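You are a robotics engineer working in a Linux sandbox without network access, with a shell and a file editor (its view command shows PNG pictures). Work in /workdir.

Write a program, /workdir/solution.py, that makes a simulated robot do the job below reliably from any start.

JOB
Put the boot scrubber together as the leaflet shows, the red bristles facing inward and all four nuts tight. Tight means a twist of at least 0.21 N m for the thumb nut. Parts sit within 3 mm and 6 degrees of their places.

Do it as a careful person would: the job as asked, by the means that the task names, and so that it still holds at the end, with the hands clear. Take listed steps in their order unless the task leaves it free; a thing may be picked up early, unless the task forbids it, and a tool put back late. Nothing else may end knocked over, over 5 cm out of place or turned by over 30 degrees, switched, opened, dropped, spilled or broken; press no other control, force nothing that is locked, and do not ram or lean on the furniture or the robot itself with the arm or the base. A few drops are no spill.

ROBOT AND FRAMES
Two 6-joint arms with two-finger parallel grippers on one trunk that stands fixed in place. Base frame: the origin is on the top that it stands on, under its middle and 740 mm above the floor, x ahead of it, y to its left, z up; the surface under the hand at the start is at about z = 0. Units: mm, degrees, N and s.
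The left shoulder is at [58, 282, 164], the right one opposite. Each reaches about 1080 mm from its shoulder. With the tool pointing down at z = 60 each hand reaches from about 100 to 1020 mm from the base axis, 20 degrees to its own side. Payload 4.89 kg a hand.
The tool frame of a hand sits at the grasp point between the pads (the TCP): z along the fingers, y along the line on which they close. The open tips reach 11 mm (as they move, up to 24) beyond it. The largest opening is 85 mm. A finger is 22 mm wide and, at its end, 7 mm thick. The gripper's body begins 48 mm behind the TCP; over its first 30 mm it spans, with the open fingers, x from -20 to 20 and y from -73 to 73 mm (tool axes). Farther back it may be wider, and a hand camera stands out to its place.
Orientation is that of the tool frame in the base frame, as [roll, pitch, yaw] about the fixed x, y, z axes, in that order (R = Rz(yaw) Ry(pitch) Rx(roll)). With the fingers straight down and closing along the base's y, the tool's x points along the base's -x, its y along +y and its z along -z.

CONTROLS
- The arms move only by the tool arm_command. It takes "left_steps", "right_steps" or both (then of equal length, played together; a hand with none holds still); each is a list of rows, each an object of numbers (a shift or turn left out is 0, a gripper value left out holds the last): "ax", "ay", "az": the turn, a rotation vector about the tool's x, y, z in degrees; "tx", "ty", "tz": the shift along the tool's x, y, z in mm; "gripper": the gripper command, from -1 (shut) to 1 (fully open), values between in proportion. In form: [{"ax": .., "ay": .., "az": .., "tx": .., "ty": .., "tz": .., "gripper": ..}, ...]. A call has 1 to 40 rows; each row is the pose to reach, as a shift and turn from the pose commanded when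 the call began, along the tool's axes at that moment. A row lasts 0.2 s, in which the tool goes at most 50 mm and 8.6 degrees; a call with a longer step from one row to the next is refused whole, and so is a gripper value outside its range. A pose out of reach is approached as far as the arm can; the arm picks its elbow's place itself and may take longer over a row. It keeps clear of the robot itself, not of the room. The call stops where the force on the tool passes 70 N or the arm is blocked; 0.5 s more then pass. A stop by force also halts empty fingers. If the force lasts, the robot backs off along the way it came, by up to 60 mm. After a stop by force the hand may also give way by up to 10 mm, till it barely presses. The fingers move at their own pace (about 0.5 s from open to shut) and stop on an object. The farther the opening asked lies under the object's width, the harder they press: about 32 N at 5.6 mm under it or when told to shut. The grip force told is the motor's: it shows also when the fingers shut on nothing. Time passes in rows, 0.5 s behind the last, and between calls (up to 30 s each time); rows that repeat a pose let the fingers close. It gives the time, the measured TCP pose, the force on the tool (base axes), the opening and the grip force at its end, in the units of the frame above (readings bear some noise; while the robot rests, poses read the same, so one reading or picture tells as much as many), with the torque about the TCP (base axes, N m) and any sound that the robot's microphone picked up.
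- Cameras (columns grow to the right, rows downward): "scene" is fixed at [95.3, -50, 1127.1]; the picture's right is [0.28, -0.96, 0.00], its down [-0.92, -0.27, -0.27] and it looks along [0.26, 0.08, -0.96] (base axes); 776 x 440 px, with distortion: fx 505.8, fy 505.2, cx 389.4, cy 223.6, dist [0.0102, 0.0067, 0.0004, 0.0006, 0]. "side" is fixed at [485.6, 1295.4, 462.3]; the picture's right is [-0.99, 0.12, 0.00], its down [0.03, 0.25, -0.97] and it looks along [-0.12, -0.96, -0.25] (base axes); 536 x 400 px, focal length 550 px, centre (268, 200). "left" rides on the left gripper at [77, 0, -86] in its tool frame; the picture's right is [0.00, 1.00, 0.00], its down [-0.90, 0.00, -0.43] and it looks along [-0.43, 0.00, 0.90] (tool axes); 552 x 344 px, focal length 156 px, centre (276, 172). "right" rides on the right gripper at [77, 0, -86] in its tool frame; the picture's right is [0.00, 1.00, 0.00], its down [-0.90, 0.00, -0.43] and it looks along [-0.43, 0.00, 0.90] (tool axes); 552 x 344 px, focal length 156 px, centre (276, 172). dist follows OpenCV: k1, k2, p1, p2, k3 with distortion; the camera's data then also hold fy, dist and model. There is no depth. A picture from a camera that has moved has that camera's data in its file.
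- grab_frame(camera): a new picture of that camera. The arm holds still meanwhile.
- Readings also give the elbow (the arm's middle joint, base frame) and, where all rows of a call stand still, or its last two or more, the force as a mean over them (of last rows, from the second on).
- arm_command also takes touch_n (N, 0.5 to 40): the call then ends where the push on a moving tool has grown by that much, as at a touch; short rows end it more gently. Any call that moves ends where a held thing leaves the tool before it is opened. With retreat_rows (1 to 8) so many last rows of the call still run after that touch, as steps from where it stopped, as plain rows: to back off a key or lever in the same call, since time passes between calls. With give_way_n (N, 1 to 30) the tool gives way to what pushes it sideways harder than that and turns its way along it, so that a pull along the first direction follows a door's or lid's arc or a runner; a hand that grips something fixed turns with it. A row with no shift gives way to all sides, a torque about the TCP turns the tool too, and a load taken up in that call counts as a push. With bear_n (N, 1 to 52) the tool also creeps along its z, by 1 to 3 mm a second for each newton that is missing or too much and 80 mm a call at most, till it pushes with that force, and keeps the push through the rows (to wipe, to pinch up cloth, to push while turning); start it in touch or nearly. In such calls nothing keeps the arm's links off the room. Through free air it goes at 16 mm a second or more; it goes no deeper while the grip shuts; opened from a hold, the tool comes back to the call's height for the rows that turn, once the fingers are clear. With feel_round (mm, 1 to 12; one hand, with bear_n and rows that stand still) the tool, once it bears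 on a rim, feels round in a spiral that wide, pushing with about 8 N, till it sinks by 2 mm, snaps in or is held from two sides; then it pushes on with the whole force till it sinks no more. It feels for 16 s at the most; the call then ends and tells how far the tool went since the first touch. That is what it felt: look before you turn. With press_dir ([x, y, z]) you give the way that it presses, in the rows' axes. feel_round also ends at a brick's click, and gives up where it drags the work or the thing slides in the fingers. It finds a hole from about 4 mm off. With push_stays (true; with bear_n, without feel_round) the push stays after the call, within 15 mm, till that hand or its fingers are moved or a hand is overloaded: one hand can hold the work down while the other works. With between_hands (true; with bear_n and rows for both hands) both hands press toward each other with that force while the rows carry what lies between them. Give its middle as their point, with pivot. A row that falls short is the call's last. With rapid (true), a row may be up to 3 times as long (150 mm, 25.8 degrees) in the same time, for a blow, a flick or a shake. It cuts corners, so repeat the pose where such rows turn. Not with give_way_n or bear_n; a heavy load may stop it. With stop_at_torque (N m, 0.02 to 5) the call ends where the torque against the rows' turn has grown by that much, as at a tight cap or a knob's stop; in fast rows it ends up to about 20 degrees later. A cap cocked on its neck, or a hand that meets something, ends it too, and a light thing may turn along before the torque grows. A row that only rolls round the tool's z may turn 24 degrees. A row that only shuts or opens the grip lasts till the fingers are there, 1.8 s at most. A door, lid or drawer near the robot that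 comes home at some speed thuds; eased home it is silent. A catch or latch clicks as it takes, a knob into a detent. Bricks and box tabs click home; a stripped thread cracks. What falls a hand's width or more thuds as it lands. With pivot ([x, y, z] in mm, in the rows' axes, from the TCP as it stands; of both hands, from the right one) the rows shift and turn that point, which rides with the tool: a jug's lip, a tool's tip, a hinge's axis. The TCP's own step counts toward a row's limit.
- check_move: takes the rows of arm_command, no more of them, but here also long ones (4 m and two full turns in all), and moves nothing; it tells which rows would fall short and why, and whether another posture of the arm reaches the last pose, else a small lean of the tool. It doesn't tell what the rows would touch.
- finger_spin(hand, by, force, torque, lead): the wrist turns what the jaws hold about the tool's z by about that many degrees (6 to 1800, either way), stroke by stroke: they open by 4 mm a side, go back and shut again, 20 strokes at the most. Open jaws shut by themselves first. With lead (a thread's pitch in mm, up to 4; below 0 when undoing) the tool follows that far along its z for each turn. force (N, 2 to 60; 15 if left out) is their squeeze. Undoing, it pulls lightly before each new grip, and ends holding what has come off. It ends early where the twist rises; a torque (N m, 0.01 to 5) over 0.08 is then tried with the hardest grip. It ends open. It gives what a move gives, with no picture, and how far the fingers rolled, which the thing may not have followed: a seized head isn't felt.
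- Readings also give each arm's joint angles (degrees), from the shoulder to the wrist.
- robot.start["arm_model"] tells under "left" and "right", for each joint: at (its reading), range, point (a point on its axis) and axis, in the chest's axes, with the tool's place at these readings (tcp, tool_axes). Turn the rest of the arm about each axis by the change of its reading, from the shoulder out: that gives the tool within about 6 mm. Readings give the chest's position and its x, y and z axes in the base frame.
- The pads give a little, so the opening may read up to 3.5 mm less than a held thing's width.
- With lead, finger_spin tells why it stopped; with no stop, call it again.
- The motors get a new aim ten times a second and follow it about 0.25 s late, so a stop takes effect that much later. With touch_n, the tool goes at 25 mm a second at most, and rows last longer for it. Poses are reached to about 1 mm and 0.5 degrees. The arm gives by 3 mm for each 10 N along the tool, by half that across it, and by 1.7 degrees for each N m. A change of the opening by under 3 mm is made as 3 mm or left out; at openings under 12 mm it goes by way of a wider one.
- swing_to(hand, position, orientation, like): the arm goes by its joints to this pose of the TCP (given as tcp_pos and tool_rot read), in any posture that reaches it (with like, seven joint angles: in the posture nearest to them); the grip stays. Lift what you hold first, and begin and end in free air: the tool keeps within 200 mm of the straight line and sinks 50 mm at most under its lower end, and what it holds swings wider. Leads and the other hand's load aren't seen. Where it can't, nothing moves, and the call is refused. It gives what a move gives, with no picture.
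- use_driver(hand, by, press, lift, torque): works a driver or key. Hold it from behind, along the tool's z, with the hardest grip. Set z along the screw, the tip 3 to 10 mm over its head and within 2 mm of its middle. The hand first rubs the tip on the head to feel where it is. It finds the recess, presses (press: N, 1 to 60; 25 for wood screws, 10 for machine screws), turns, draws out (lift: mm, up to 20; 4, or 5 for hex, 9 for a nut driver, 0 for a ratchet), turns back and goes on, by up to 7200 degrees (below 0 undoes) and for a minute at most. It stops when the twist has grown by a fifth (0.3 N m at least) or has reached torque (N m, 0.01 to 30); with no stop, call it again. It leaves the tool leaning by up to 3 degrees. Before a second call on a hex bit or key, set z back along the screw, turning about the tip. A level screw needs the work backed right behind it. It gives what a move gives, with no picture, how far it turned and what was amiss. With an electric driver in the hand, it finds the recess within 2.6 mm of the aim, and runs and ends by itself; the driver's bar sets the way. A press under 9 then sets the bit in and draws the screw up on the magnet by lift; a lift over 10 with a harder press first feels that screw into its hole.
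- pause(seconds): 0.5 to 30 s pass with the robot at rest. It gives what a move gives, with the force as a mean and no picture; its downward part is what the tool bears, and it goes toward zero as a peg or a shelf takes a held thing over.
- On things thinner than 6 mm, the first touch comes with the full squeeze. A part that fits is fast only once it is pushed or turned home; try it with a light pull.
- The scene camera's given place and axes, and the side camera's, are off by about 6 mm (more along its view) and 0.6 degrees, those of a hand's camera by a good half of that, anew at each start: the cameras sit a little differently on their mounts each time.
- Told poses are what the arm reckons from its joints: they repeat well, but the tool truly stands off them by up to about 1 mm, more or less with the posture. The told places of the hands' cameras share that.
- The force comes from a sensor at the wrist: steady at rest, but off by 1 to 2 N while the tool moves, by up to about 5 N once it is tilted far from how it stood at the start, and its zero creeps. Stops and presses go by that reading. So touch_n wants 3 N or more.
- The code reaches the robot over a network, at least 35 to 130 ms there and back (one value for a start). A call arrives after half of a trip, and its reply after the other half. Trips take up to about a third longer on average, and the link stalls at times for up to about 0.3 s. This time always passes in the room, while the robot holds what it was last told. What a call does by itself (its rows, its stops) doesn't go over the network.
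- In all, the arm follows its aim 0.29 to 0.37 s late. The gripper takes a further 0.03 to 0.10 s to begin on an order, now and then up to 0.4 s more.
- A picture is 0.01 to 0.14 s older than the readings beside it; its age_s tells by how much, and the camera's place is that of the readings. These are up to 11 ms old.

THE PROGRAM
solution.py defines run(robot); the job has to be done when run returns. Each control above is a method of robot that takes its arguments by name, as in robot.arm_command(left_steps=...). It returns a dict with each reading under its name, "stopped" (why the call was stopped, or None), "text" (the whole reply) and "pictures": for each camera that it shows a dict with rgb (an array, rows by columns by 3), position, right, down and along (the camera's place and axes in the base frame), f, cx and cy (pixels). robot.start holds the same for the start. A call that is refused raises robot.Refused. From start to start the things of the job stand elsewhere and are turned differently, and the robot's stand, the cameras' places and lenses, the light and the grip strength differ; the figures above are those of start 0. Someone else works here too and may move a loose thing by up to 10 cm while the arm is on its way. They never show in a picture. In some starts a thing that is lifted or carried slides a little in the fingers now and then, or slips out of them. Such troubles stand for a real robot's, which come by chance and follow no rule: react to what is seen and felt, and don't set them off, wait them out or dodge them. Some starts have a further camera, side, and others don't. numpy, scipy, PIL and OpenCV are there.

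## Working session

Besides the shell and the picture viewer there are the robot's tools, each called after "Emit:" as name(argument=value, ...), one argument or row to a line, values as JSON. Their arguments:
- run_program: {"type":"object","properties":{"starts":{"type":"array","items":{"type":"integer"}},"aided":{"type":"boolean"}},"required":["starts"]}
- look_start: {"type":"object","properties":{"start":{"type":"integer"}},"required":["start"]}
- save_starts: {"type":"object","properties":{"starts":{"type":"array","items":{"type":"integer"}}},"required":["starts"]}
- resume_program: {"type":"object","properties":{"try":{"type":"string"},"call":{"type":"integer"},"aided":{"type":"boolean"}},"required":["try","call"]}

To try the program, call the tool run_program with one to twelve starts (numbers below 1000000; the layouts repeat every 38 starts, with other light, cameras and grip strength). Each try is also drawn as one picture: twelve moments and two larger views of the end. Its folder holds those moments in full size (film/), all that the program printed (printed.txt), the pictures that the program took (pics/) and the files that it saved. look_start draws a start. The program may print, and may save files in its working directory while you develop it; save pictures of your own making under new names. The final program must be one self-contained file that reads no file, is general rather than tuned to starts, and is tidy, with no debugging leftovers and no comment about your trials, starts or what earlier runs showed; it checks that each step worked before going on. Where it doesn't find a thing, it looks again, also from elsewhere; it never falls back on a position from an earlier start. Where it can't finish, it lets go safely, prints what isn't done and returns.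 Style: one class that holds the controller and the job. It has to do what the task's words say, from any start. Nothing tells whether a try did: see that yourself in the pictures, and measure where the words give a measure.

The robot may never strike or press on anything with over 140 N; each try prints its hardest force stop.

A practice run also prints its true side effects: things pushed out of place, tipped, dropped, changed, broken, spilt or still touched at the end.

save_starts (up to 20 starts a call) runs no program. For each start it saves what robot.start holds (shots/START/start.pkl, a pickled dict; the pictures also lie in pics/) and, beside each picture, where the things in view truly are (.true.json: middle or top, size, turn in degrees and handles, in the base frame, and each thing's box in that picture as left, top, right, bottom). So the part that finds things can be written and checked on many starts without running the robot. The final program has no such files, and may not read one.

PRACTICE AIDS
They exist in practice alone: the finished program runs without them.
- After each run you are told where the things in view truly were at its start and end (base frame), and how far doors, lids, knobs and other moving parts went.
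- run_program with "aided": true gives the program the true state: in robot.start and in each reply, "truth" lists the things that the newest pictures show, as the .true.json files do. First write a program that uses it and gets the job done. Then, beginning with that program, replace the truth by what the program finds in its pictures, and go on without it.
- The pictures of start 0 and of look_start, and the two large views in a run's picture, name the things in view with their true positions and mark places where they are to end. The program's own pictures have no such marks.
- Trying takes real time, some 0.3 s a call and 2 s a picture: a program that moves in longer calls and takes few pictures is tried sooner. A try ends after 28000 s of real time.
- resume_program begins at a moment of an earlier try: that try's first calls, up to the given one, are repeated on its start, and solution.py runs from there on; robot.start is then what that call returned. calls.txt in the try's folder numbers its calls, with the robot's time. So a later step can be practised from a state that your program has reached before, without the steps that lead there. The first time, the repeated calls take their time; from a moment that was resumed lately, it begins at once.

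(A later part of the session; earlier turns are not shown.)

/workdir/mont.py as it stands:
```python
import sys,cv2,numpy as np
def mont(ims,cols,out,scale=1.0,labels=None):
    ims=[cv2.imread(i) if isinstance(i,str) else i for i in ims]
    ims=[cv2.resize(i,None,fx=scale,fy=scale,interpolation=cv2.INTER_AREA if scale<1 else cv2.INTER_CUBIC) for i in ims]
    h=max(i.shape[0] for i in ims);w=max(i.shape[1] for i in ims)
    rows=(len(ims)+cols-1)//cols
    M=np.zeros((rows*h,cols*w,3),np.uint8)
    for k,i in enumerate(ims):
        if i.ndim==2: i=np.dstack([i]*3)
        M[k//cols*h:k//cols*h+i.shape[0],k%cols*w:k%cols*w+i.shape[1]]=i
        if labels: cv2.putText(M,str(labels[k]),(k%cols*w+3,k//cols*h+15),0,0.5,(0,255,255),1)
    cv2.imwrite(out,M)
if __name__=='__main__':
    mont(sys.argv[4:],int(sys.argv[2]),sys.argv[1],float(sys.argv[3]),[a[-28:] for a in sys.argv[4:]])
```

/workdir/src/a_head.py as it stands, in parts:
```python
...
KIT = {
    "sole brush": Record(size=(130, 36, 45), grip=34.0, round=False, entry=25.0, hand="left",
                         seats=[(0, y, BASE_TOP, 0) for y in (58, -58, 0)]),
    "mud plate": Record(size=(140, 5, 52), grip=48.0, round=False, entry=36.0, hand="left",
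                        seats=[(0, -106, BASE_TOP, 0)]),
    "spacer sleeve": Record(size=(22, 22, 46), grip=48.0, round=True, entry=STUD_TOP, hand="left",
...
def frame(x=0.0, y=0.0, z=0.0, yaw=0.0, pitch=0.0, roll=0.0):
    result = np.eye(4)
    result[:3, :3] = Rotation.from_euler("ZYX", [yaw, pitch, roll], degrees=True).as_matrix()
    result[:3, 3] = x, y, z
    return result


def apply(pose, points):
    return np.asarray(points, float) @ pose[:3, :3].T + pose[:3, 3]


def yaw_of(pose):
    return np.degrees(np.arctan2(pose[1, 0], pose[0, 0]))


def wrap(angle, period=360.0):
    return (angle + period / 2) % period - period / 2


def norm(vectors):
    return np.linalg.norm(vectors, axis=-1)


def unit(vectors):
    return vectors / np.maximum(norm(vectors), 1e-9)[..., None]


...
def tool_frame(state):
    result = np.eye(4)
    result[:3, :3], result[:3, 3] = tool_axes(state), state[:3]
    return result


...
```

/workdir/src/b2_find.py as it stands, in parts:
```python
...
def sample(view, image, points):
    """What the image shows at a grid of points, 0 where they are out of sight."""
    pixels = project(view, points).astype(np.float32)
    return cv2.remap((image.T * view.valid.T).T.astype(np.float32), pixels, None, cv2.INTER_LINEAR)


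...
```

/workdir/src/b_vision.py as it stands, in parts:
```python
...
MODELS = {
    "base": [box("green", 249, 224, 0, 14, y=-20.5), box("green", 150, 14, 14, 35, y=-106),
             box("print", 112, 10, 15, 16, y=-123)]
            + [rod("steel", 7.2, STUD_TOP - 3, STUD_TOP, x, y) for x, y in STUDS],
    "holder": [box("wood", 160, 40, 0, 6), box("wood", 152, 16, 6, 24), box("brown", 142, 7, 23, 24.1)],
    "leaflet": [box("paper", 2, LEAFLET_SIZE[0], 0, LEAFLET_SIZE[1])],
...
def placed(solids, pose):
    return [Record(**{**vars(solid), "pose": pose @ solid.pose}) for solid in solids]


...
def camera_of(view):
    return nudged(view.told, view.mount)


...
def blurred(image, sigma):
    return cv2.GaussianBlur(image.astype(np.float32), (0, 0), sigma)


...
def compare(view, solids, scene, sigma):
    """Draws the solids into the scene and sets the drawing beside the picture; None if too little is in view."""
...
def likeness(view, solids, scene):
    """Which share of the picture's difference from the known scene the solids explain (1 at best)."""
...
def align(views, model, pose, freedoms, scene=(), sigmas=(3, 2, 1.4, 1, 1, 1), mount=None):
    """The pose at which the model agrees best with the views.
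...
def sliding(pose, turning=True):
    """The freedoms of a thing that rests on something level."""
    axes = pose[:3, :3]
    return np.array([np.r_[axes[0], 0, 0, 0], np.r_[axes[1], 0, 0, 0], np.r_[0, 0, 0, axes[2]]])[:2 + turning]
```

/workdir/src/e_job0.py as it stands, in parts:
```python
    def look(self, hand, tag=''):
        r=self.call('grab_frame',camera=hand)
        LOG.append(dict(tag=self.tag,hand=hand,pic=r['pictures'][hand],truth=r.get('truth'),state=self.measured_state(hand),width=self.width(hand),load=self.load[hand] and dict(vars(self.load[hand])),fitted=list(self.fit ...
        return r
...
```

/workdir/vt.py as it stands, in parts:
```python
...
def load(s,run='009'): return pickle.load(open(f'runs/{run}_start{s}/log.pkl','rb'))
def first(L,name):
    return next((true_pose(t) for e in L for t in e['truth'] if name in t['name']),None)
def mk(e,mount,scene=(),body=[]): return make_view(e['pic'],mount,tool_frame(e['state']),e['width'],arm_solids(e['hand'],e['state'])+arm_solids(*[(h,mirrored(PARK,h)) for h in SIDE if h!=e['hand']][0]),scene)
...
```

View /workdir/v/a.png

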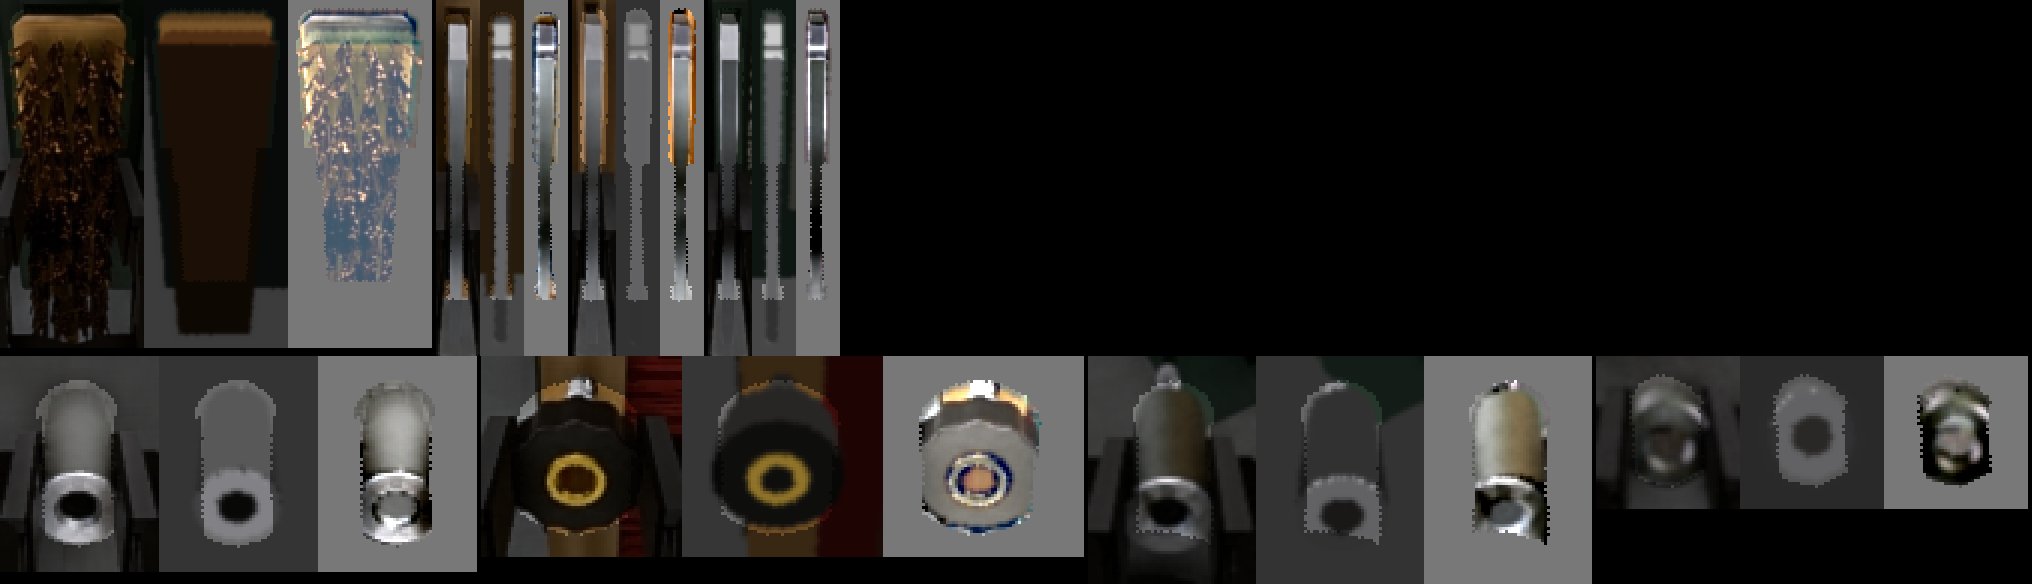

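```bash
cd /workdir && cat >> src/b2_find.py <<'E'


def imprint(view, solids, tool):
    """Points on and just round the solids, in the tool frame, and how they look."""
    match = compare(view, solids, [], 1.0)
    every = np.s_[::len(match.points) // 1500 + 1]
    points = apply(camera_of(view), match.points[every])
    return Record(points=apply(np.linalg.inv(tool), points), looks=sample(view, detail(view), points[None])[0])


def detail(view):
    return blurred(view.image, 0.9) - 0.8 * blurred(view.image, 4)


def slip(view, before, tool, is_round):
    """The move in the tool frame that a held thing has made since its imprint was taken, and how sure that is."""
    image, best = detail(view), np.array([0.0, 7.0, 0.0])
    for step, spans in ((1.5, (2, 10, 6)), (0.5, (3, 4, 3))):
        spans = np.multiply(spans, [not is_round, 1, not is_round])
        tries = best + step * np.array(list(itertools.product(*[range(-n, n + 1) for n in spans])))
        moves = [frame(x, 0, z + 12, pitch=pitch) @ frame(z=-12) for x, z, pitch in tries]
        looks = sample(view, image, np.array([apply(tool @ move, before.points) for move in moves]))
        now, then = (unit((a - a.mean(-2, keepdims=True)).reshape(-1, before.looks.size)) for a in (looks, before.looks))
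        scores = now @ then[0] - np.abs(tries) @ [0.008, 0.002, 0.008]
        best = tries[scores.argmax()]
    return moves[scores.argmax()], scores.max()
E
cat > t11.py <<'E'
exec(open('vt.py').read())
from multiprocessing import Pool
C=pickle.load(open('cal9.pkl','rb'))
def one(s):
    L=load(s); o=[]
    for i,e in enumerate(L):
        if e['tag'] not in('shut','over','down','aside') or e['width']<2: continue
        h=e['hand']; B=C[s][1][h]; k=e['load']['kind']
        v=mk(e,C[s][0][h],placed(MODELS['base'],B)); T=tool_frame(e['state']); held=e['load']['held']; mid=[0,0,KIT[k].size[2]/2]
        if e['tag']=='shut': im=imprint(v,placed(MODELS[k],T@held),T); m=np.eye(4)
        else: m,l=slip(v,im,T,KIT[k].round)
        c=apply(T@m@held,mid); t=min([t for t in e['truth'] if t['name']==k],key=lambda t:norm(t['centre']-c)); d=((c-t['centre'])@T[:3,:3])[[0,2]]
        if e['tag']=='shut': d0=d
        else: o.append((k,e['tag'],s,i,*(d-d0),np.degrees(np.arccos(min(1,(T@m@held)[2,2])))-t['tilt'],l))
    return o
R=sum(Pool(2).map(one,(38,39,41,44,43,40,47,49,45,46)),[])
for k in KIT:
  for tag in('over','down','aside'):
    a=np.array([r[2:] for r in R if r[:2]==(k,tag)])
    if len(a): b=a[:,2:]; print(k,tag,len(a),'sd',b.std(0)[:3],'like',np.sort(b[:,3])[:2],np.median(b[:,3]).round(2),'bad',a[abs(b[:,:3]).max(1)>2.2].round(1).tolist())
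E
time python t11.py
```

```text
sole brush over 28 sd [0.68 0.72 0.59] like [0.54 0.57] 0.67 bad [[38.0, 18.0, 1.7, -0.2, 2.3, 0.6], [41.0, 17.0, -0.6, -2.9, 0.1, 0.5], [44.0, 17.0, 1.3, 0.1, 2.5, 0.6]]
sole brush down 28 sd [0.47 0.58 0.27] like [0.58 0.58] 0.7 bad []
sole brush aside 8 sd [2.72 2.99 7.84] like [0.2  0.62] 0.8 bad [[40.0, 23.0, 7.9, -9.1, -23.9, 0.2]]
mud plate over 10 sd [0.42 1.56 0.08] like [0.6  0.65] 0.71 bad [[43.0, 38.0, -0.2, -5.7, 0.4, 0.8]]
mud plate down 10 sd [0.35 1.61 0.11] like [0.6  0.68] 0.75 bad [[44.0, 41.0, -0.1, -2.2, 0.1, 0.7], [43.0, 39.0, 0.4, -5.7, 0.1, 0.8], [45.0, 41.0, -0.3, -2.8, 0.1, 0.7], [46.0, 44.0, 0.0, -3.0, 0.4, 0.6]]
spacer sleeve over 38 sd [0.48 0.74 0.44] like [0.29 0.62] 0.79 bad [[46.0, 58.0, -1.2, -2.3, -0.8, 0.3]]
spacer sleeve down 38 sd [0.54 0.65 0.29] like [0.27 0.57] 0.68 bad []
spacer sleeve aside 7 sd [0.17 8.01 0.45] like [0.16 0.31] 0.64 bad [[44.0, 64.0, 0.0, -10.1, 0.4, 0.6], [43.0, 62.0, 0.2, -5.5, 0.5, 0.5], [40.0, 69.0, 0.1, -8.3, 0.5, 0.3], [47.0, 66.0, -0.3, 15.9, -0.9, 0.2]]
side brush over 19 sd [0.66 0.51 0.34] like [0.84 0.84] 0.86 bad []
side brush down 19 sd [0.6  0.33 0.28] like [0.76 0.77] 0.81 bad []
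side brush aside 2 sd [0.39 0.25 0.05] like [0.88 0.89] 0.88 bad []
thumb nut over 38 sd [0.52 0.52 0.32] like [0.73 0.75] 0.79 bad []
thumb nut down 38 sd [0.51 0.47 0.14] like [0.81 0.82] 0.89 bad []
thumb nut aside 13 sd [0.41 0.55 0.09] like [0.69 0.75] 0.82 bad []
real	1m13.902s
user	1m55.989s
sys	0m8.326s
```

```bash
cd /workdir && python - <<'E'
import pickle,numpy as np
np.set_printoptions(suppress=True,linewidth=200,precision=2)
for s in (44,49,47,39):
    E=pickle.load(open(f'runs/009_start{s}/err.pkl','rb'))
    for h in('left','right'):
        a=np.array([e for k,ok,e in E if k==h and ok]); n=len(a)//3
        print(s,h,np.median(a[:n],0),np.median(a[-n:],0),np.percentile(abs(a[:,:3]).max(1),[50,90,99]))
E
grep -n -i -B1 -A12 'twist' runs/005_start0/printed.txt | cut -c1-220 | head -30
cat > t12.py <<'E'
exec(open('vt.py').read())
from multiprocessing import Pool
C=pickle.load(open('cal9.pkl','rb'))
def one(s):
    L=load(s); F=first(L,'leaflet'); o=[]
    for i,e in enumerate(L):
        if not e['tag'].startswith('done'): continue
        h=e['hand']; B=C[s][1][h]; k,seat=e['fitted'][-1]; leaf=placed(MODELS['leaflet'],F@frame(pitch=27))
        asm=MODELS['base']+sum([placed(MODELS[a],frame(*b)) for a,b in e['fitted'][:-1]],[]); sc=leaf+placed(asm,B)
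        v=mk(e,C[s][0][h],sc); P=B@frame(*seat)@frame(z=7.5*(k=='thumb nut'))
        p=align([v],MODELS[k],P,sliding(P,not KIT[k].round),sc,(2,1.4,1,1)); q=align([v],MODELS[k],P,np.eye(6)[[2]],sc,(2,1.4,1,1))
        asm+=placed(MODELS[k],np.linalg.inv(B)@P); b=align([v],asm,B,sliding(B),leaf,(3,2,1.4))
        o.append((k,likeness(v,placed(MODELS[k],p),sc),norm((p-P)[:3,3]),(q-P)[2,3],norm((b-B)[:3,3]),abs(wrap(yaw_of(b)-yaw_of(B))),likeness(v,placed(asm,b),leaf)))
    return o
R=sum(Pool(2).map(one,(39,41,44,43,40,49)),[])
for k in KIT:
    a=np.array([r[1:] for r in R if r[0]==k]); print(k,*np.percentile(a,[0,10,50,100],axis=0).T)
E
time python t12.py
```

```text
44 left [ 0.01  0.18 -0.1  -0.1   0.   -0.1 ] [ 0.19  0.23 -0.7   0.   -0.2  -0.15] [0.5  1.79 2.49]
44 right [-0.1   0.   -0.2  -0.1   0.   -0.01] [ 0.   0.2 -0.2 -0.1  0.1 -0.2] [0.58 1.05 1.54]
49 left [-0.1 -0.3  0.4  0.   0.1  0.2] [-0.39  0.1   0.5   0.1   0.1   0.05] [0.6  1.34 2.88]
49 right [-0.95 -0.2   0.    0.1  -0.2  -0.1 ] [-0.41 -0.3  -0.    0.1  -0.1   0.1 ] [0.66 1.26 1.42]
47 left [-0.1  -0.08 -0.2   0.    0.   -0.1 ] [-0.16 -0.17  0.1   0.   -0.1  -0.1 ] [0.5  0.7  1.11]
47 right [ 0.7 -0.5  0.  -0.2  0.  -0.1] [ 0.06  0.1  -0.21  0.1   0.    0.  ] [0.68 1.2  1.84]
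39 left [-0.4 -0.1  0.   0.   0.   0.1] [-0.3 -0.3  0.2  0.   0.   0.1] [0.5  0.83 1.1 ]
39 right [ 0.1  0.4  0.2 -0.1  0.  -0. ] [-0.3  0.3  0.  -0.1  0.   0.1] [0.5  1.08 1.75]
139-TRUTH [([392.0, -10.0, 57.0], -83.0, 0, [0.0, 114.0]), ([87.0, -144.0, 10.0], 69.0, 0, [0.0, 19.0]), ([576.0, -390.0, 10.0], 50.0, 0, [0.0, 19.0]), ([342.0, 85.0, 110.0], -97.0, 0, [101.0, 120.0]), ([303.0, -463.0, 1
140:   >> time: 306.8 | right_tcp_pos: [341.7, 84.3, 124.5] | right_tool_rot: [-179.6, 0.7, -143.6] | right_force: [0.1, 0.4, 1.3] | right_mean force: [0.03, 0.45, 1.13] | right_moment: [-0.06, 0.01, 0.01] | right_grippe
141-TRUTH [([392.0, -10.0, 57.0], -83.0, 0, [0.0, 114.0]), ([87.0, -144.0, 10.0], 69.0, 0, [0.0, 19.0]), ([576.0, -390.0, 10.0], 50.0, 0, [0.0, 19.0]), ([342.0, 84.0, 107.0], 172.0, 0, [98.0, 117.0]), ([303.0, -463.0, 10
142-move right [341.7  84.3 200. ] err [-0.3 -0.4 -0.2] [0. 0. 0.] None t 307.9 F [-0.2, -0.8, 0.4] w 48.8 0.1 []
sole brush [0.76 0.82 0.84 0.88] [0.48 0.78 1.33 2.4 ] [1.79 1.94 2.8  4.98] [0.02 0.26 0.88 2.11] [0.01 0.03 0.24 0.61] [0.64 0.66 0.7  0.75]
mud plate [0.88 0.89 0.92 0.93] [0.62 0.68 1.42 1.62] [-4.39 -4.02  0.1   2.31] [0.24 0.28 0.97 2.19] [0.11 0.12 0.24 0.48] [0.69 0.7  0.73 0.75]
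spacer sleeve [0.79 0.8  0.84 0.89] [0.48 0.73 1.34 3.31] [-4.77 -2.78 -0.1   4.15] [0.51 0.6  1.38 3.5 ] [0.01 0.04 0.17 0.9 ] [0.53 0.6  0.72 0.82]
side brush [0.91 0.91 0.92 0.94] [0.82 1.   1.44 2.83] [-2.44 -2.26 -1.06  0.54] [0.51 0.67 0.92 1.49] [0.03 0.08 0.14 0.4 ] [0.87 0.88 0.89 0.9 ]
thumb nut [0.74 0.76 0.82 0.87] [0.17 0.33 0.85 3.05] [-0.06  0.07  1.27  4.88] [0.37 0.56 0.83 1.76] [0.   0.01 0.16 0.4 ] [0.61 0.76 0.85 0.9 ]
real	0m27.839s
user	0m50.160s
sys	0m0.818s
```

```bash
cd /workdir && ls && wc -l src/*.py && cat src/a_head.py
```

```text
cal0.pkl
cal9.pkl
ev.py
g1.py
g2.py
g3.py
g4.py
geo.py
kin0.py
lib0.py
mock.py
mont.py
pics
runs
shots
solution.py
src
start0
t1.py
t10.py
t11.py
t12.py
t2.py
t3.py
t4.py
t5.py
t6.py
t7.py
t8.py
t9.py
tplan.py
tr.py
v
vt.py
  162 src/a_head.py
  125 src/b2_find.py
  235 src/b_vision.py
  180 src/c_class.py
   79 src/d_plan.py
   91 src/e_job0.py
   23 src/z_dev0.py
  895 total
"""Assembles the boot scrubber: sole brushes, mud plate, sleeves, side brushes, thumb nuts.

A tool "state" is [x, y, z, heading, lean, roll]; with the three angles at 0 the fingers point
down and the hand camera is on the robot's side. A "frame" is a 4 x 4 pose. A part's frame has
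its origin in the middle of its underside, x along its length and z up. Units: mm, degrees, N.
"""
import itertools
from types import SimpleNamespace as Record

import cv2
import numpy as np
from scipy import ndimage
from scipy.optimize import least_squares
from scipy.spatial.transform import Rotation

# The robot. The right arm is the mirror image of the left one.
SIDE = {"left": 1, "right": -1}
SHOULDER = np.array([60.0, 420.0, 164.0])
UPPER_ARM, FOREARM, WRIST_OFFSET, WRIST_LINK, HAND_LENGTH = 425.0, 392.0, 134.0, 100.0, 242.0
CAMERA = np.array([77.0, 0.0, -86.0])
PARK = np.array([330.0, 620.0, 300.0, -60.0, 0.0, 0.0])
WIDE_OPEN = 85.0
OVER_PARTS, OVER_STUDS = 66.0, 132.0
UP = np.array([0.0, 0.0, 1.0])

# The kit. size: the part's box; grip: the TCP's height over its underside; hand: whose side it
# usually lies on; seats: x, y, z and turn in the frame of the base, whose origin is under the middle
# pocket; entry: the height of its underside where it first meets the base.
BASE_TOP, STUD_TOP = 16.0, 114.0
STUDS = [(100, -58), (100, 58), (-100, 58), (-100, -58)]
KIT = {
    "sole brush": Record(size=(130, 36, 45), grip=34.0, round=False, entry=25.0, hand="left",
                         seats=[(0, y, BASE_TOP, 0) for y in (58, -58, 0)]),
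    "mud plate": Record(size=(140, 5, 52), grip=48.0, round=False, entry=36.0, hand="left",
                        seats=[(0, -106, BASE_TOP, 0)]),
    "spacer sleeve": Record(size=(22, 22, 46), grip=48.0, round=True, entry=STUD_TOP, hand="left",
                            seats=[(x, y, BASE_TOP, 0) for x, y in STUDS]),
    "side brush": Record(size=(160, 54, 36), grip=30.0, round=False, entry=STUD_TOP, hand="right",
                         seats=[(87, 0, 62, 90), (-87, 0, 62, -90)]),
    "thumb nut": Record(size=(33, 33, 19), grip=27.0, round=True, entry=STUD_TOP, hand="right",
                        seats=[(x, y, 98, 0) for x, y in STUDS]),
}
HOLDER_FLOOR = 6.0
BENCH_MIDDLE, BENCH_HALF = np.array([310.0, 50.0]), np.array([420.0, 790.0])
NUT_PITCH, NUT_RUN, NUT_TORQUE = 1.25, 7.5, 0.36
LEAFLET_SIZE, LEAFLET_LEAN = (420.0, 297.0), 27.0


def frame(x=0.0, y=0.0, z=0.0, yaw=0.0, pitch=0.0, roll=0.0):
    result = np.eye(4)
    result[:3, :3] = Rotation.from_euler("ZYX", [yaw, pitch, roll], degrees=True).as_matrix()
    result[:3, 3] = x, y, z
    return result


def apply(pose, points):
    return np.asarray(points, float) @ pose[:3, :3].T + pose[:3, 3]


def yaw_of(pose):
    return np.degrees(np.arctan2(pose[1, 0], pose[0, 0]))


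def wrap(angle, period=360.0):
    return (angle + period / 2) % period - period / 2


def norm(vectors):
    return np.linalg.norm(vectors, axis=-1)


def unit(vectors):
    return vectors / np.maximum(norm(vectors), 1e-9)[..., None]


def tool_axes(states):
    angles = np.asarray(states)[..., 3:] * [1, -1, 1]
    return Rotation.from_euler("ZYX", angles, degrees=True).as_matrix() * [-1, 1, -1]


def tool_frame(state):
    result = np.eye(4)
    result[:3, :3], result[:3, 3] = tool_axes(state), state[:3]
    return result


def mirrored(states, hand):
    side = SIDE[hand]
    return np.asarray(states, float) * [1, side, 1, side, 1, side]


def raised(state, by):
    return state + np.array([0, 0, by, 0, 0, 0])


def backed(states, by):
    """The states drawn back along the fingers."""
    result = np.array(states, float)
    result[..., :3] -= by * tool_axes(result)[..., 2]
    return result


def tip_reach(opening):
    """How far the fingertips stand out beyond the TCP."""
    return np.sqrt(57.5 ** 2 - (opening / 2 - 5.5) ** 2) - 33.0


def hand_balls(opening):
    """Balls (x, y, z, radius) in the tool frame that cover the fingers, gripper, camera and wrist."""
    half, tip = opening / 2, tip_reach(opening)
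    finger = [(half + 3.7, tip - 4, 4), (half + 3.7, tip - 13, 4), (half + 5, tip - 23, 5.5),
              (half + 9, tip - 34, 8), (half + 18, tip - 46, 10), (half + 22, tip - 58, 11), (half / 2 + 38, -70, 14)]
    balls = [(x, side * y, z, r) for y, z, r in finger for x in (-8, 0, 8) for side in (-1, 1)]
    balls += [(0, 0, z, 42) for z in (-100, -140, -190, -245)]
    balls += [(55, 0, -105, 14), (84, -8, -100, 20), (84, 8, -100, 20)]
    return np.array(balls, float)


def segment_distance(points, start, end):
    along = end - start
    share = np.clip(((points - start) * along).sum(-1) / (along * along).sum(-1), 0, 1)
    return norm(points - start - share[..., None] * along)


def sampled(waypoints, step, turn):
    """States along the waypoints, without the first, at most step mm and turn degrees apart."""
    states = []
    for a, b in zip(waypoints[:-1], waypoints[1:]):
        count = int(np.ceil(max(norm((b - a)[:3]) / step, np.abs(b - a)[3:].sum() / turn) - 1e-6))
        states += [a + (b - a) * (i + 1) / count for i in range(count)]
    return np.array(states or [waypoints[-1]])



def arm_links(hand, states):
    """The arm's posture for each state, mirrored onto the left arm."""
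    states = mirrored(states, hand)
    axes = tool_axes(states)
    wrist = states[:, :3] - HAND_LENGTH * axes[..., 2]
    out = wrist - SHOULDER
    radius = np.maximum(norm(out[:, :2]), WRIST_OFFSET)
    pan = np.arctan2(out[:, 1], out[:, 0]) + np.arcsin(WRIST_OFFSET / radius)
    ahead = np.c_[np.cos(pan), np.sin(pan), 0 * pan]
    inward = np.cross(ahead, UP)
    link = unit(np.cross(inward, axes[..., 2]))
    knee = wrist - WRIST_LINK * link
    far, high = ((knee - SHOULDER) * ahead).sum(1), knee[:, 2] - SHOULDER[2]
    bend = np.arccos(np.clip((far ** 2 + high ** 2 - UPPER_ARM ** 2 - FOREARM ** 2)
                             / (2 * UPPER_ARM * FOREARM), -1, 1))
    lift = np.arctan2(far, high) - np.arctan2(FOREARM * np.sin(bend), UPPER_ARM + FOREARM * np.cos(bend))
    elbow = SHOULDER + UPPER_ARM * (np.sin(lift)[:, None] * ahead + np.cos(lift)[:, None] * UP)
    twist = np.degrees(np.arctan2(-(link * axes[..., 1]).sum(1), -(link * axes[..., 0]).sum(1)))
    unwound = states[:, 3] - np.degrees(pan)
    twist = unwound + wrap(twist - unwound)
    fixed = np.zeros_like(wrist)
    foot = fixed + SHOULDER * [1, 1, 0]
    trunk = [(foot, foot + 188 * UP, 65), (foot, foot + 34 * UP, 84),
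             (fixed + SHOULDER, SHOULDER + 166 * inward, 61), (SHOULDER + 138 * inward, elbow + 138 * inward, 73),
             (fixed, fixed + 55 * UP, 38), (fixed + [-5, 0, 107], fixed + [-110, 0, 107], 20),
             (fixed + [-23, 0, 100], fixed + [-152, 0, 700], 22)]
    slack = np.min([170 - np.abs(twist), 3 * (159 - np.degrees(bend)), np.degrees(bend) - 12], axis=0)
    return Record(tcp=states[:, :3], axes=axes, knee=knee, inward=inward, trunk=trunk, slack=slack, twist=twist)
```

```bash
cd /workdir && cat src/b_vision.py
```

```text
# ------------------------------------------------------------------------ seeing
# Things are found by drawing their models into a hand camera's view and shifting them until the
# drawing agrees with the picture. Colours are relative to the grey of the bench.

# Material: red, green, blue, and how much darker and brighter than that it may look.
MATERIALS = {
    "bench": (1, 1, 1, 0.7, 1.2), "green": (0.25, 0.37, 0.29, 0.2, 1.6), "print": (0.85, 0.86, 0.76, 0.7, 1.6),
    "mirror": (1.1, 1.1, 1.1, 0.1, 2.3), "steel": (1.26, 1.26, 1.3, 0.65, 2.4), "dark": (0.22, 0.21, 0.2, 0.1, 2.2),
    "wood": (1.2, 0.84, 0.41, 0.35, 1.6), "brown": (0.42, 0.24, 0.1, 0.3, 1.6), "red": (0.85, 0.15, 0.12, 0.3, 1.7),
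    "brass": (1.36, 1.09, 0.4, 0.4, 1.8), "paper": (1.5, 1.45, 1.35, 0.5, 1.8),
}
# Red, green and blue are compared as brightness and two hues; brightness varies most and counts least.
CHANNELS = np.array([[0.2, 0.7, 0.45], [0.2, 0.0, -0.9], [0.2, -0.7, 0.45]], np.float32)
COLOURS = np.array([values[:3] for values in MATERIALS.values()], np.float32) @ CHANNELS
FAINT = 0.4
GAINS = np.array([values[3:] for values in MATERIALS.values()])


def box(material, length, width, bottom, top, x=0.0, y=0.0, is_round=False):
    return Record(material=list(MATERIALS).index(material), pose=frame(x, y, (bottom + top) / 2),
                  half=np.array([length, width, top - bottom]) / 2, round=is_round)


def rod(material, diameter, bottom, top, x=0.0, y=0.0):
    return box(material, diameter, diameter, bottom, top, x, y, True)


MODELS = {
    "base": [box("green", 249, 224, 0, 14, y=-20.5), box("green", 150, 14, 14, 35, y=-106),
             box("print", 112, 10, 15, 16, y=-123)]
            + [rod("steel", 7.2, STUD_TOP - 3, STUD_TOP, x, y) for x, y in STUDS],
    "holder": [box("wood", 160, 40, 0, 6), box("wood", 152, 16, 6, 24), box("brown", 142, 7, 23, 24.1)],
    "leaflet": [box("paper", 2, LEAFLET_SIZE[0], 0, LEAFLET_SIZE[1])],
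    "sole brush": [box("wood", 130, 36, 0, 21), box("brown", 124, 31, 21, 42)],
    "mud plate": [box("mirror", 140, 5, 0, 44), box("mirror", 128, 5, 44, 51), box("steel", 124, 5, 51, 52)],
    "spacer sleeve": [rod("mirror", 22, 0.5, 45.5), rod("steel", 21.8, 0, 46), rod("dark", 10, -0.1, 46.1)],
    "side brush": [box("wood", 160, 28, 0, 36, y=-13), box("red", 152, 25, 2, 34, y=13.5)]
                  + [rod("dark", 9.5, -0.1, 36.1, x, -13) for x in (-58, 58)],
    "thumb nut": [rod("dark", 32, 1, 18), rod("brass", 15, 0, 19), rod("dark", 8, -0.1, 19.1)],
}
CORNERS = np.array(list(itertools.product((-1, 1), repeat=3)))


def placed(solids, pose):
    return [Record(**{**vars(solid), "pose": pose @ solid.pose}) for solid in solids]


def arm_solids(hand, state):
    """Rods that cover the foot, shoulder and upper arm, and the stand."""
    solids = []
    for start, end, radius in arm_links(hand, state[None]).trunk:
        start, end = (point[0] * [1, SIDE[hand], 1] for point in (start, end))
        pose = frame(*start)
        pose[:3, :3] = Rotation.align_vectors([end - start], [UP])[0].as_matrix()
        solids += placed([rod("dark", 2 * radius, -0.4 * radius, norm(end - start) + 0.6 * radius)], pose)
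    return solids


def nudged(pose, change):
    """The pose shifted by change[:3] and turned by change[3:], both along its own axes."""
    step = frame(*change[:3])
    step[:3, :3] = Rotation.from_rotvec(change[3:], degrees=True).as_matrix()
    return pose @ step


def camera_of(view):
    return nudged(view.told, view.mount)


def project(view, points):
    local = apply(np.linalg.inv(camera_of(view)), points)
    return local[..., :2] / np.maximum(local[..., 2:], 5) * view.focal + view.centre


def corners_of(solids):
    return np.concatenate([apply(solid.pose, CORNERS * solid.half) for solid in solids])


def window_of(view, solids, margin):
    pixels = project(view, corners_of(solids))
    low, high = (np.clip(end, 0, view.rays.shape[1::-1]).astype(int) for end in (pixels.min(0) - margin, pixels.max(0) + margin + 2))
    return np.s_[low[1]:high[1], low[0]:high[0]]


def cast(view, solids, window=np.s_[0:, 0:]):
    """For each pixel of the window: the depth of the nearest solid and which face of which material it shows."""
    camera = camera_of(view)
    depth = np.zeros(view.rays.shape[:2], np.float32)
    depth[window] = np.inf
    face = np.zeros(depth.shape, np.uint8)
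    for solid in solids:
        patch = window_of(view, [solid], 1)
        inside = depth[patch] > 0
        local = np.linalg.inv(solid.pose) @ camera
        eye, rays = local[:3, 3] / solid.half, view.rays[patch][inside] @ local[:3, :3].T / solid.half + 1e-12
        middle, reach = -eye / rays, 1 / np.abs(rays)
        if solid.round:
            square = rays[:, 0] ** 2 + rays[:, 1] ** 2
            middle[:, 0] = middle[:, 1] = -rays[:, :2] @ eye[:2] / square
            spread = middle[:, 0] ** 2 - (eye[:2] @ eye[:2] - 1) / square
            reach[:, 0] = reach[:, 1] = np.sign(spread) * np.sqrt(np.abs(spread))
        entry = (middle - reach).max(1)
        hit = (entry > 0) & (entry < np.minimum((middle + reach).min(1), depth[patch][inside]))
        inside[inside] = hit
        depth[patch][inside] = entry[hit]
        face[patch][inside] = 3 * solid.material + (middle - reach)[hit].argmax(1)
    return depth[window], face[window]


def blurred(image, sigma):
    return cv2.GaussianBlur(image.astype(np.float32), (0, 0), sigma)


def grown(mask, by):
    disc = cv2.getStructuringElement(cv2.MORPH_ELLIPSE, (2 * int(by) + 1,) * 2)
    return cv2.dilate(mask.astype(np.uint8), disc) > 0


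def make_view(picture, mount, tool, opening, body, scene):
    """A picture made ready for measuring: without the robot, and evenly lit like a grey bench."""
    height, width = picture["rgb"].shape[:2]
    told = frame(*picture["position"])
    told[:3, :3] = Rotation.from_matrix(np.array([picture[key] for key in ("right", "down", "along")]).T).as_matrix()
    view = Record(told=told, mount=mount, focal=picture["f"], centre=np.array([picture["cx"], picture["cy"]]) - 0.5)
    pixels = np.dstack(np.meshgrid(np.arange(width), np.arange(height)))
    dither = pixels @ np.array([[0.7549, 0.4142], [0.5698, 0.7321]]) % 1 - 0.5
    view.rays = np.dstack([(pixels + dither - view.centre) / view.focal, np.ones((height, width))])

    tip = tip_reach(opening)
    gripper = [box("dark", 42, 160, -130, -46)]
    for side in (-1, 1):
        gripper += [box("dark", 24, 15, tip - 40, tip + 1, y=side * (opening / 2 + 7.5)),
                    box("dark", 42, 45 + opening / 4, -60, tip - 35, y=side * (25 + 3 * opening / 8))]
    hidden = np.isfinite(cast(view, placed(gripper, tool) + body)[0])
    view.valid = ~hidden

    camera = camera_of(view)
    rays = view.rays @ camera[:3, :3].T
    ground = camera[:2, 3] + rays[..., :2] * camera[2, 3] / np.maximum(-rays[..., 2:], 0.01)
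    bench = ~grown(hidden | np.isfinite(cast(view, scene)[0]), 3) & on_bench(ground)
    rgb = picture["rgb"].astype(np.float32) + 1
    smooth = blurred(rgb, 1.5)
    light = smooth.mean(-1)
    bench &= light > 0.55 * np.percentile(light[bench], 75)
    tint = np.median((smooth / light[..., None])[bench], axis=0)
    bench &= norm(smooth / light[..., None] - tint) < 0.09
    level = np.median(light[bench])
    for sigma, tolerance in ((25, 0.6), (9, 0.3)):
        even = bench & (np.abs(np.log(light / level)) < tolerance)
        level = (blurred(light * even, sigma) + 0.03 * level) / (blurred(even, sigma) + 0.03)
    view.image = (rgb / tint / level[..., None]).astype(np.float32) @ CHANNELS
    return view


def painted(faces, seen, zone, sigma, leeway=1.0):
    """The faces in their materials' colours, each as bright as it is seen."""
    present = np.unique(faces)
    cover = np.array([blurred(faces == face, np.hypot(sigma, 0.6)) for face in present])
    material = present // 3 % len(MATERIALS)
    colours, shares = COLOURS[material], cover[:, zone]
    gains = np.linalg.solve(shares @ shares.T * (colours @ colours.T) + 0.01 * np.eye(len(present)),
                            (shares @ seen[zone] * colours).sum(1) + 0.01)
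    gains = np.clip(gains, GAINS[material, 0] / leeway, GAINS[material, 1] * leeway)
    return np.tensordot(cover, colours * gains[:, None], (0, 0))


def compare(view, solids, scene, sigma):
    """Draws the solids into the scene and sets the drawing beside the picture; None if too little is in view."""
    window = window_of(view, solids, 3 * sigma + 4)
    (depth, faces), (scene_depth, scene_faces) = cast(view, solids, window), cast(view, scene, window)
    own = depth < scene_depth
    if min(own.shape) < 5 or (own & view.valid[window]).sum() < 25:
        return None
    zone = grown(own, 2 * sigma + 1) & ~grown(~view.valid[window], sigma)
    seen = blurred(view.image[window], sigma)
    drawn = painted(np.where(own, faces + 3 * len(MATERIALS), scene_faces), seen, zone, sigma)
    nearest = ndimage.distance_transform_edt(~own, return_distances=False, return_indices=True)
    depth = ndimage.minimum_filter(depth[tuple(nearest)], 3)
    return Record(seen=seen, drawn=drawn, zone=zone, scene_faces=scene_faces,
                  points=(view.rays[window] * depth[..., None])[zone], shown=view.valid[window][own].mean())


def likeness(view, solids, scene):
    """Which share of the picture's difference from the known scene the solids explain (1 at best)."""
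    match = compare(view, solids, scene, 1.0)
    if match is None:
        return 0.0
    without = painted(match.scene_faces, match.seen, match.zone, 1.0, leeway=5)
    rest, whole = (((match.seen - image)[match.zone] ** 2).mean() + 2.5e-4 for image in (match.drawn, without))
    pixels = project(view, corners_of(solids))
    framed = np.prod(np.ptp(np.clip(pixels, 0, view.rays.shape[1::-1]), axis=0) / np.ptp(pixels, axis=0))
    return (1 - rest / whole) * min(1.0, 0.4 + match.shown * framed)


def align(views, model, pose, freedoms, scene=(), sigmas=(3, 2, 1.4, 1, 1, 1), mount=None):
    """The pose at which the model agrees best with the views.

    freedoms: rows of shifts and turns along the pose's axes that it may make. A camera mount that
    the views share is corrected along with the pose if it is given.
    """
    count = len(freedoms)
    for sigma in sigmas:
        slopes, errors = [], []
        for view in views:
            match = compare(view, placed(model, pose), scene, sigma)
            if match is None:
                continue
            down, right = (slope[match.zone] for slope in np.gradient(match.drawn, axis=(0, 1)))
            x, y, z = match.points.T[..., None]
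            pull = np.dstack([right, down, -(right * x + down * y) / z]) * (view.focal / z)[..., None]
            to_model = np.linalg.inv(pose) @ camera_of(view)
            push = -pull @ to_model[:3, :3].T
            slope = np.dstack([push, np.radians(np.cross(apply(to_model, match.points)[:, None], push))]) @ freedoms.T
            if mount is not None:
                slope = np.dstack([slope, pull, np.radians(np.cross(match.points[:, None], pull))])
            error = (match.seen - match.drawn)[match.zone]
            trust = 1 / np.hypot(1, norm(error) / (2.5 * np.sqrt((error ** 2).sum(1).mean())))
            slopes.append((slope * trust[:, None, None]).reshape(-1, slope.shape[-1]))
            errors.append((error * trust[:, None]).ravel())
        if not slopes:
            break
        slopes, errors = np.concatenate(slopes), np.concatenate(errors)
        change = np.linalg.solve(slopes.T @ slopes + 1e-4 * np.eye(slopes.shape[1]), slopes.T @ errors)
        pose = nudged(pose, np.clip(change[:count], -8, 8) @ freedoms)
        if mount is not None:
            mount += change[count:]
    return pose


def sliding(pose, turning=True):
    """The freedoms of a thing that rests on something level."""
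    axes = pose[:3, :3]
    return np.array([np.r_[axes[0], 0, 0, 0], np.r_[axes[1], 0, 0, 0], np.r_[0, 0, 0, axes[2]]])[:2 + turning]
```

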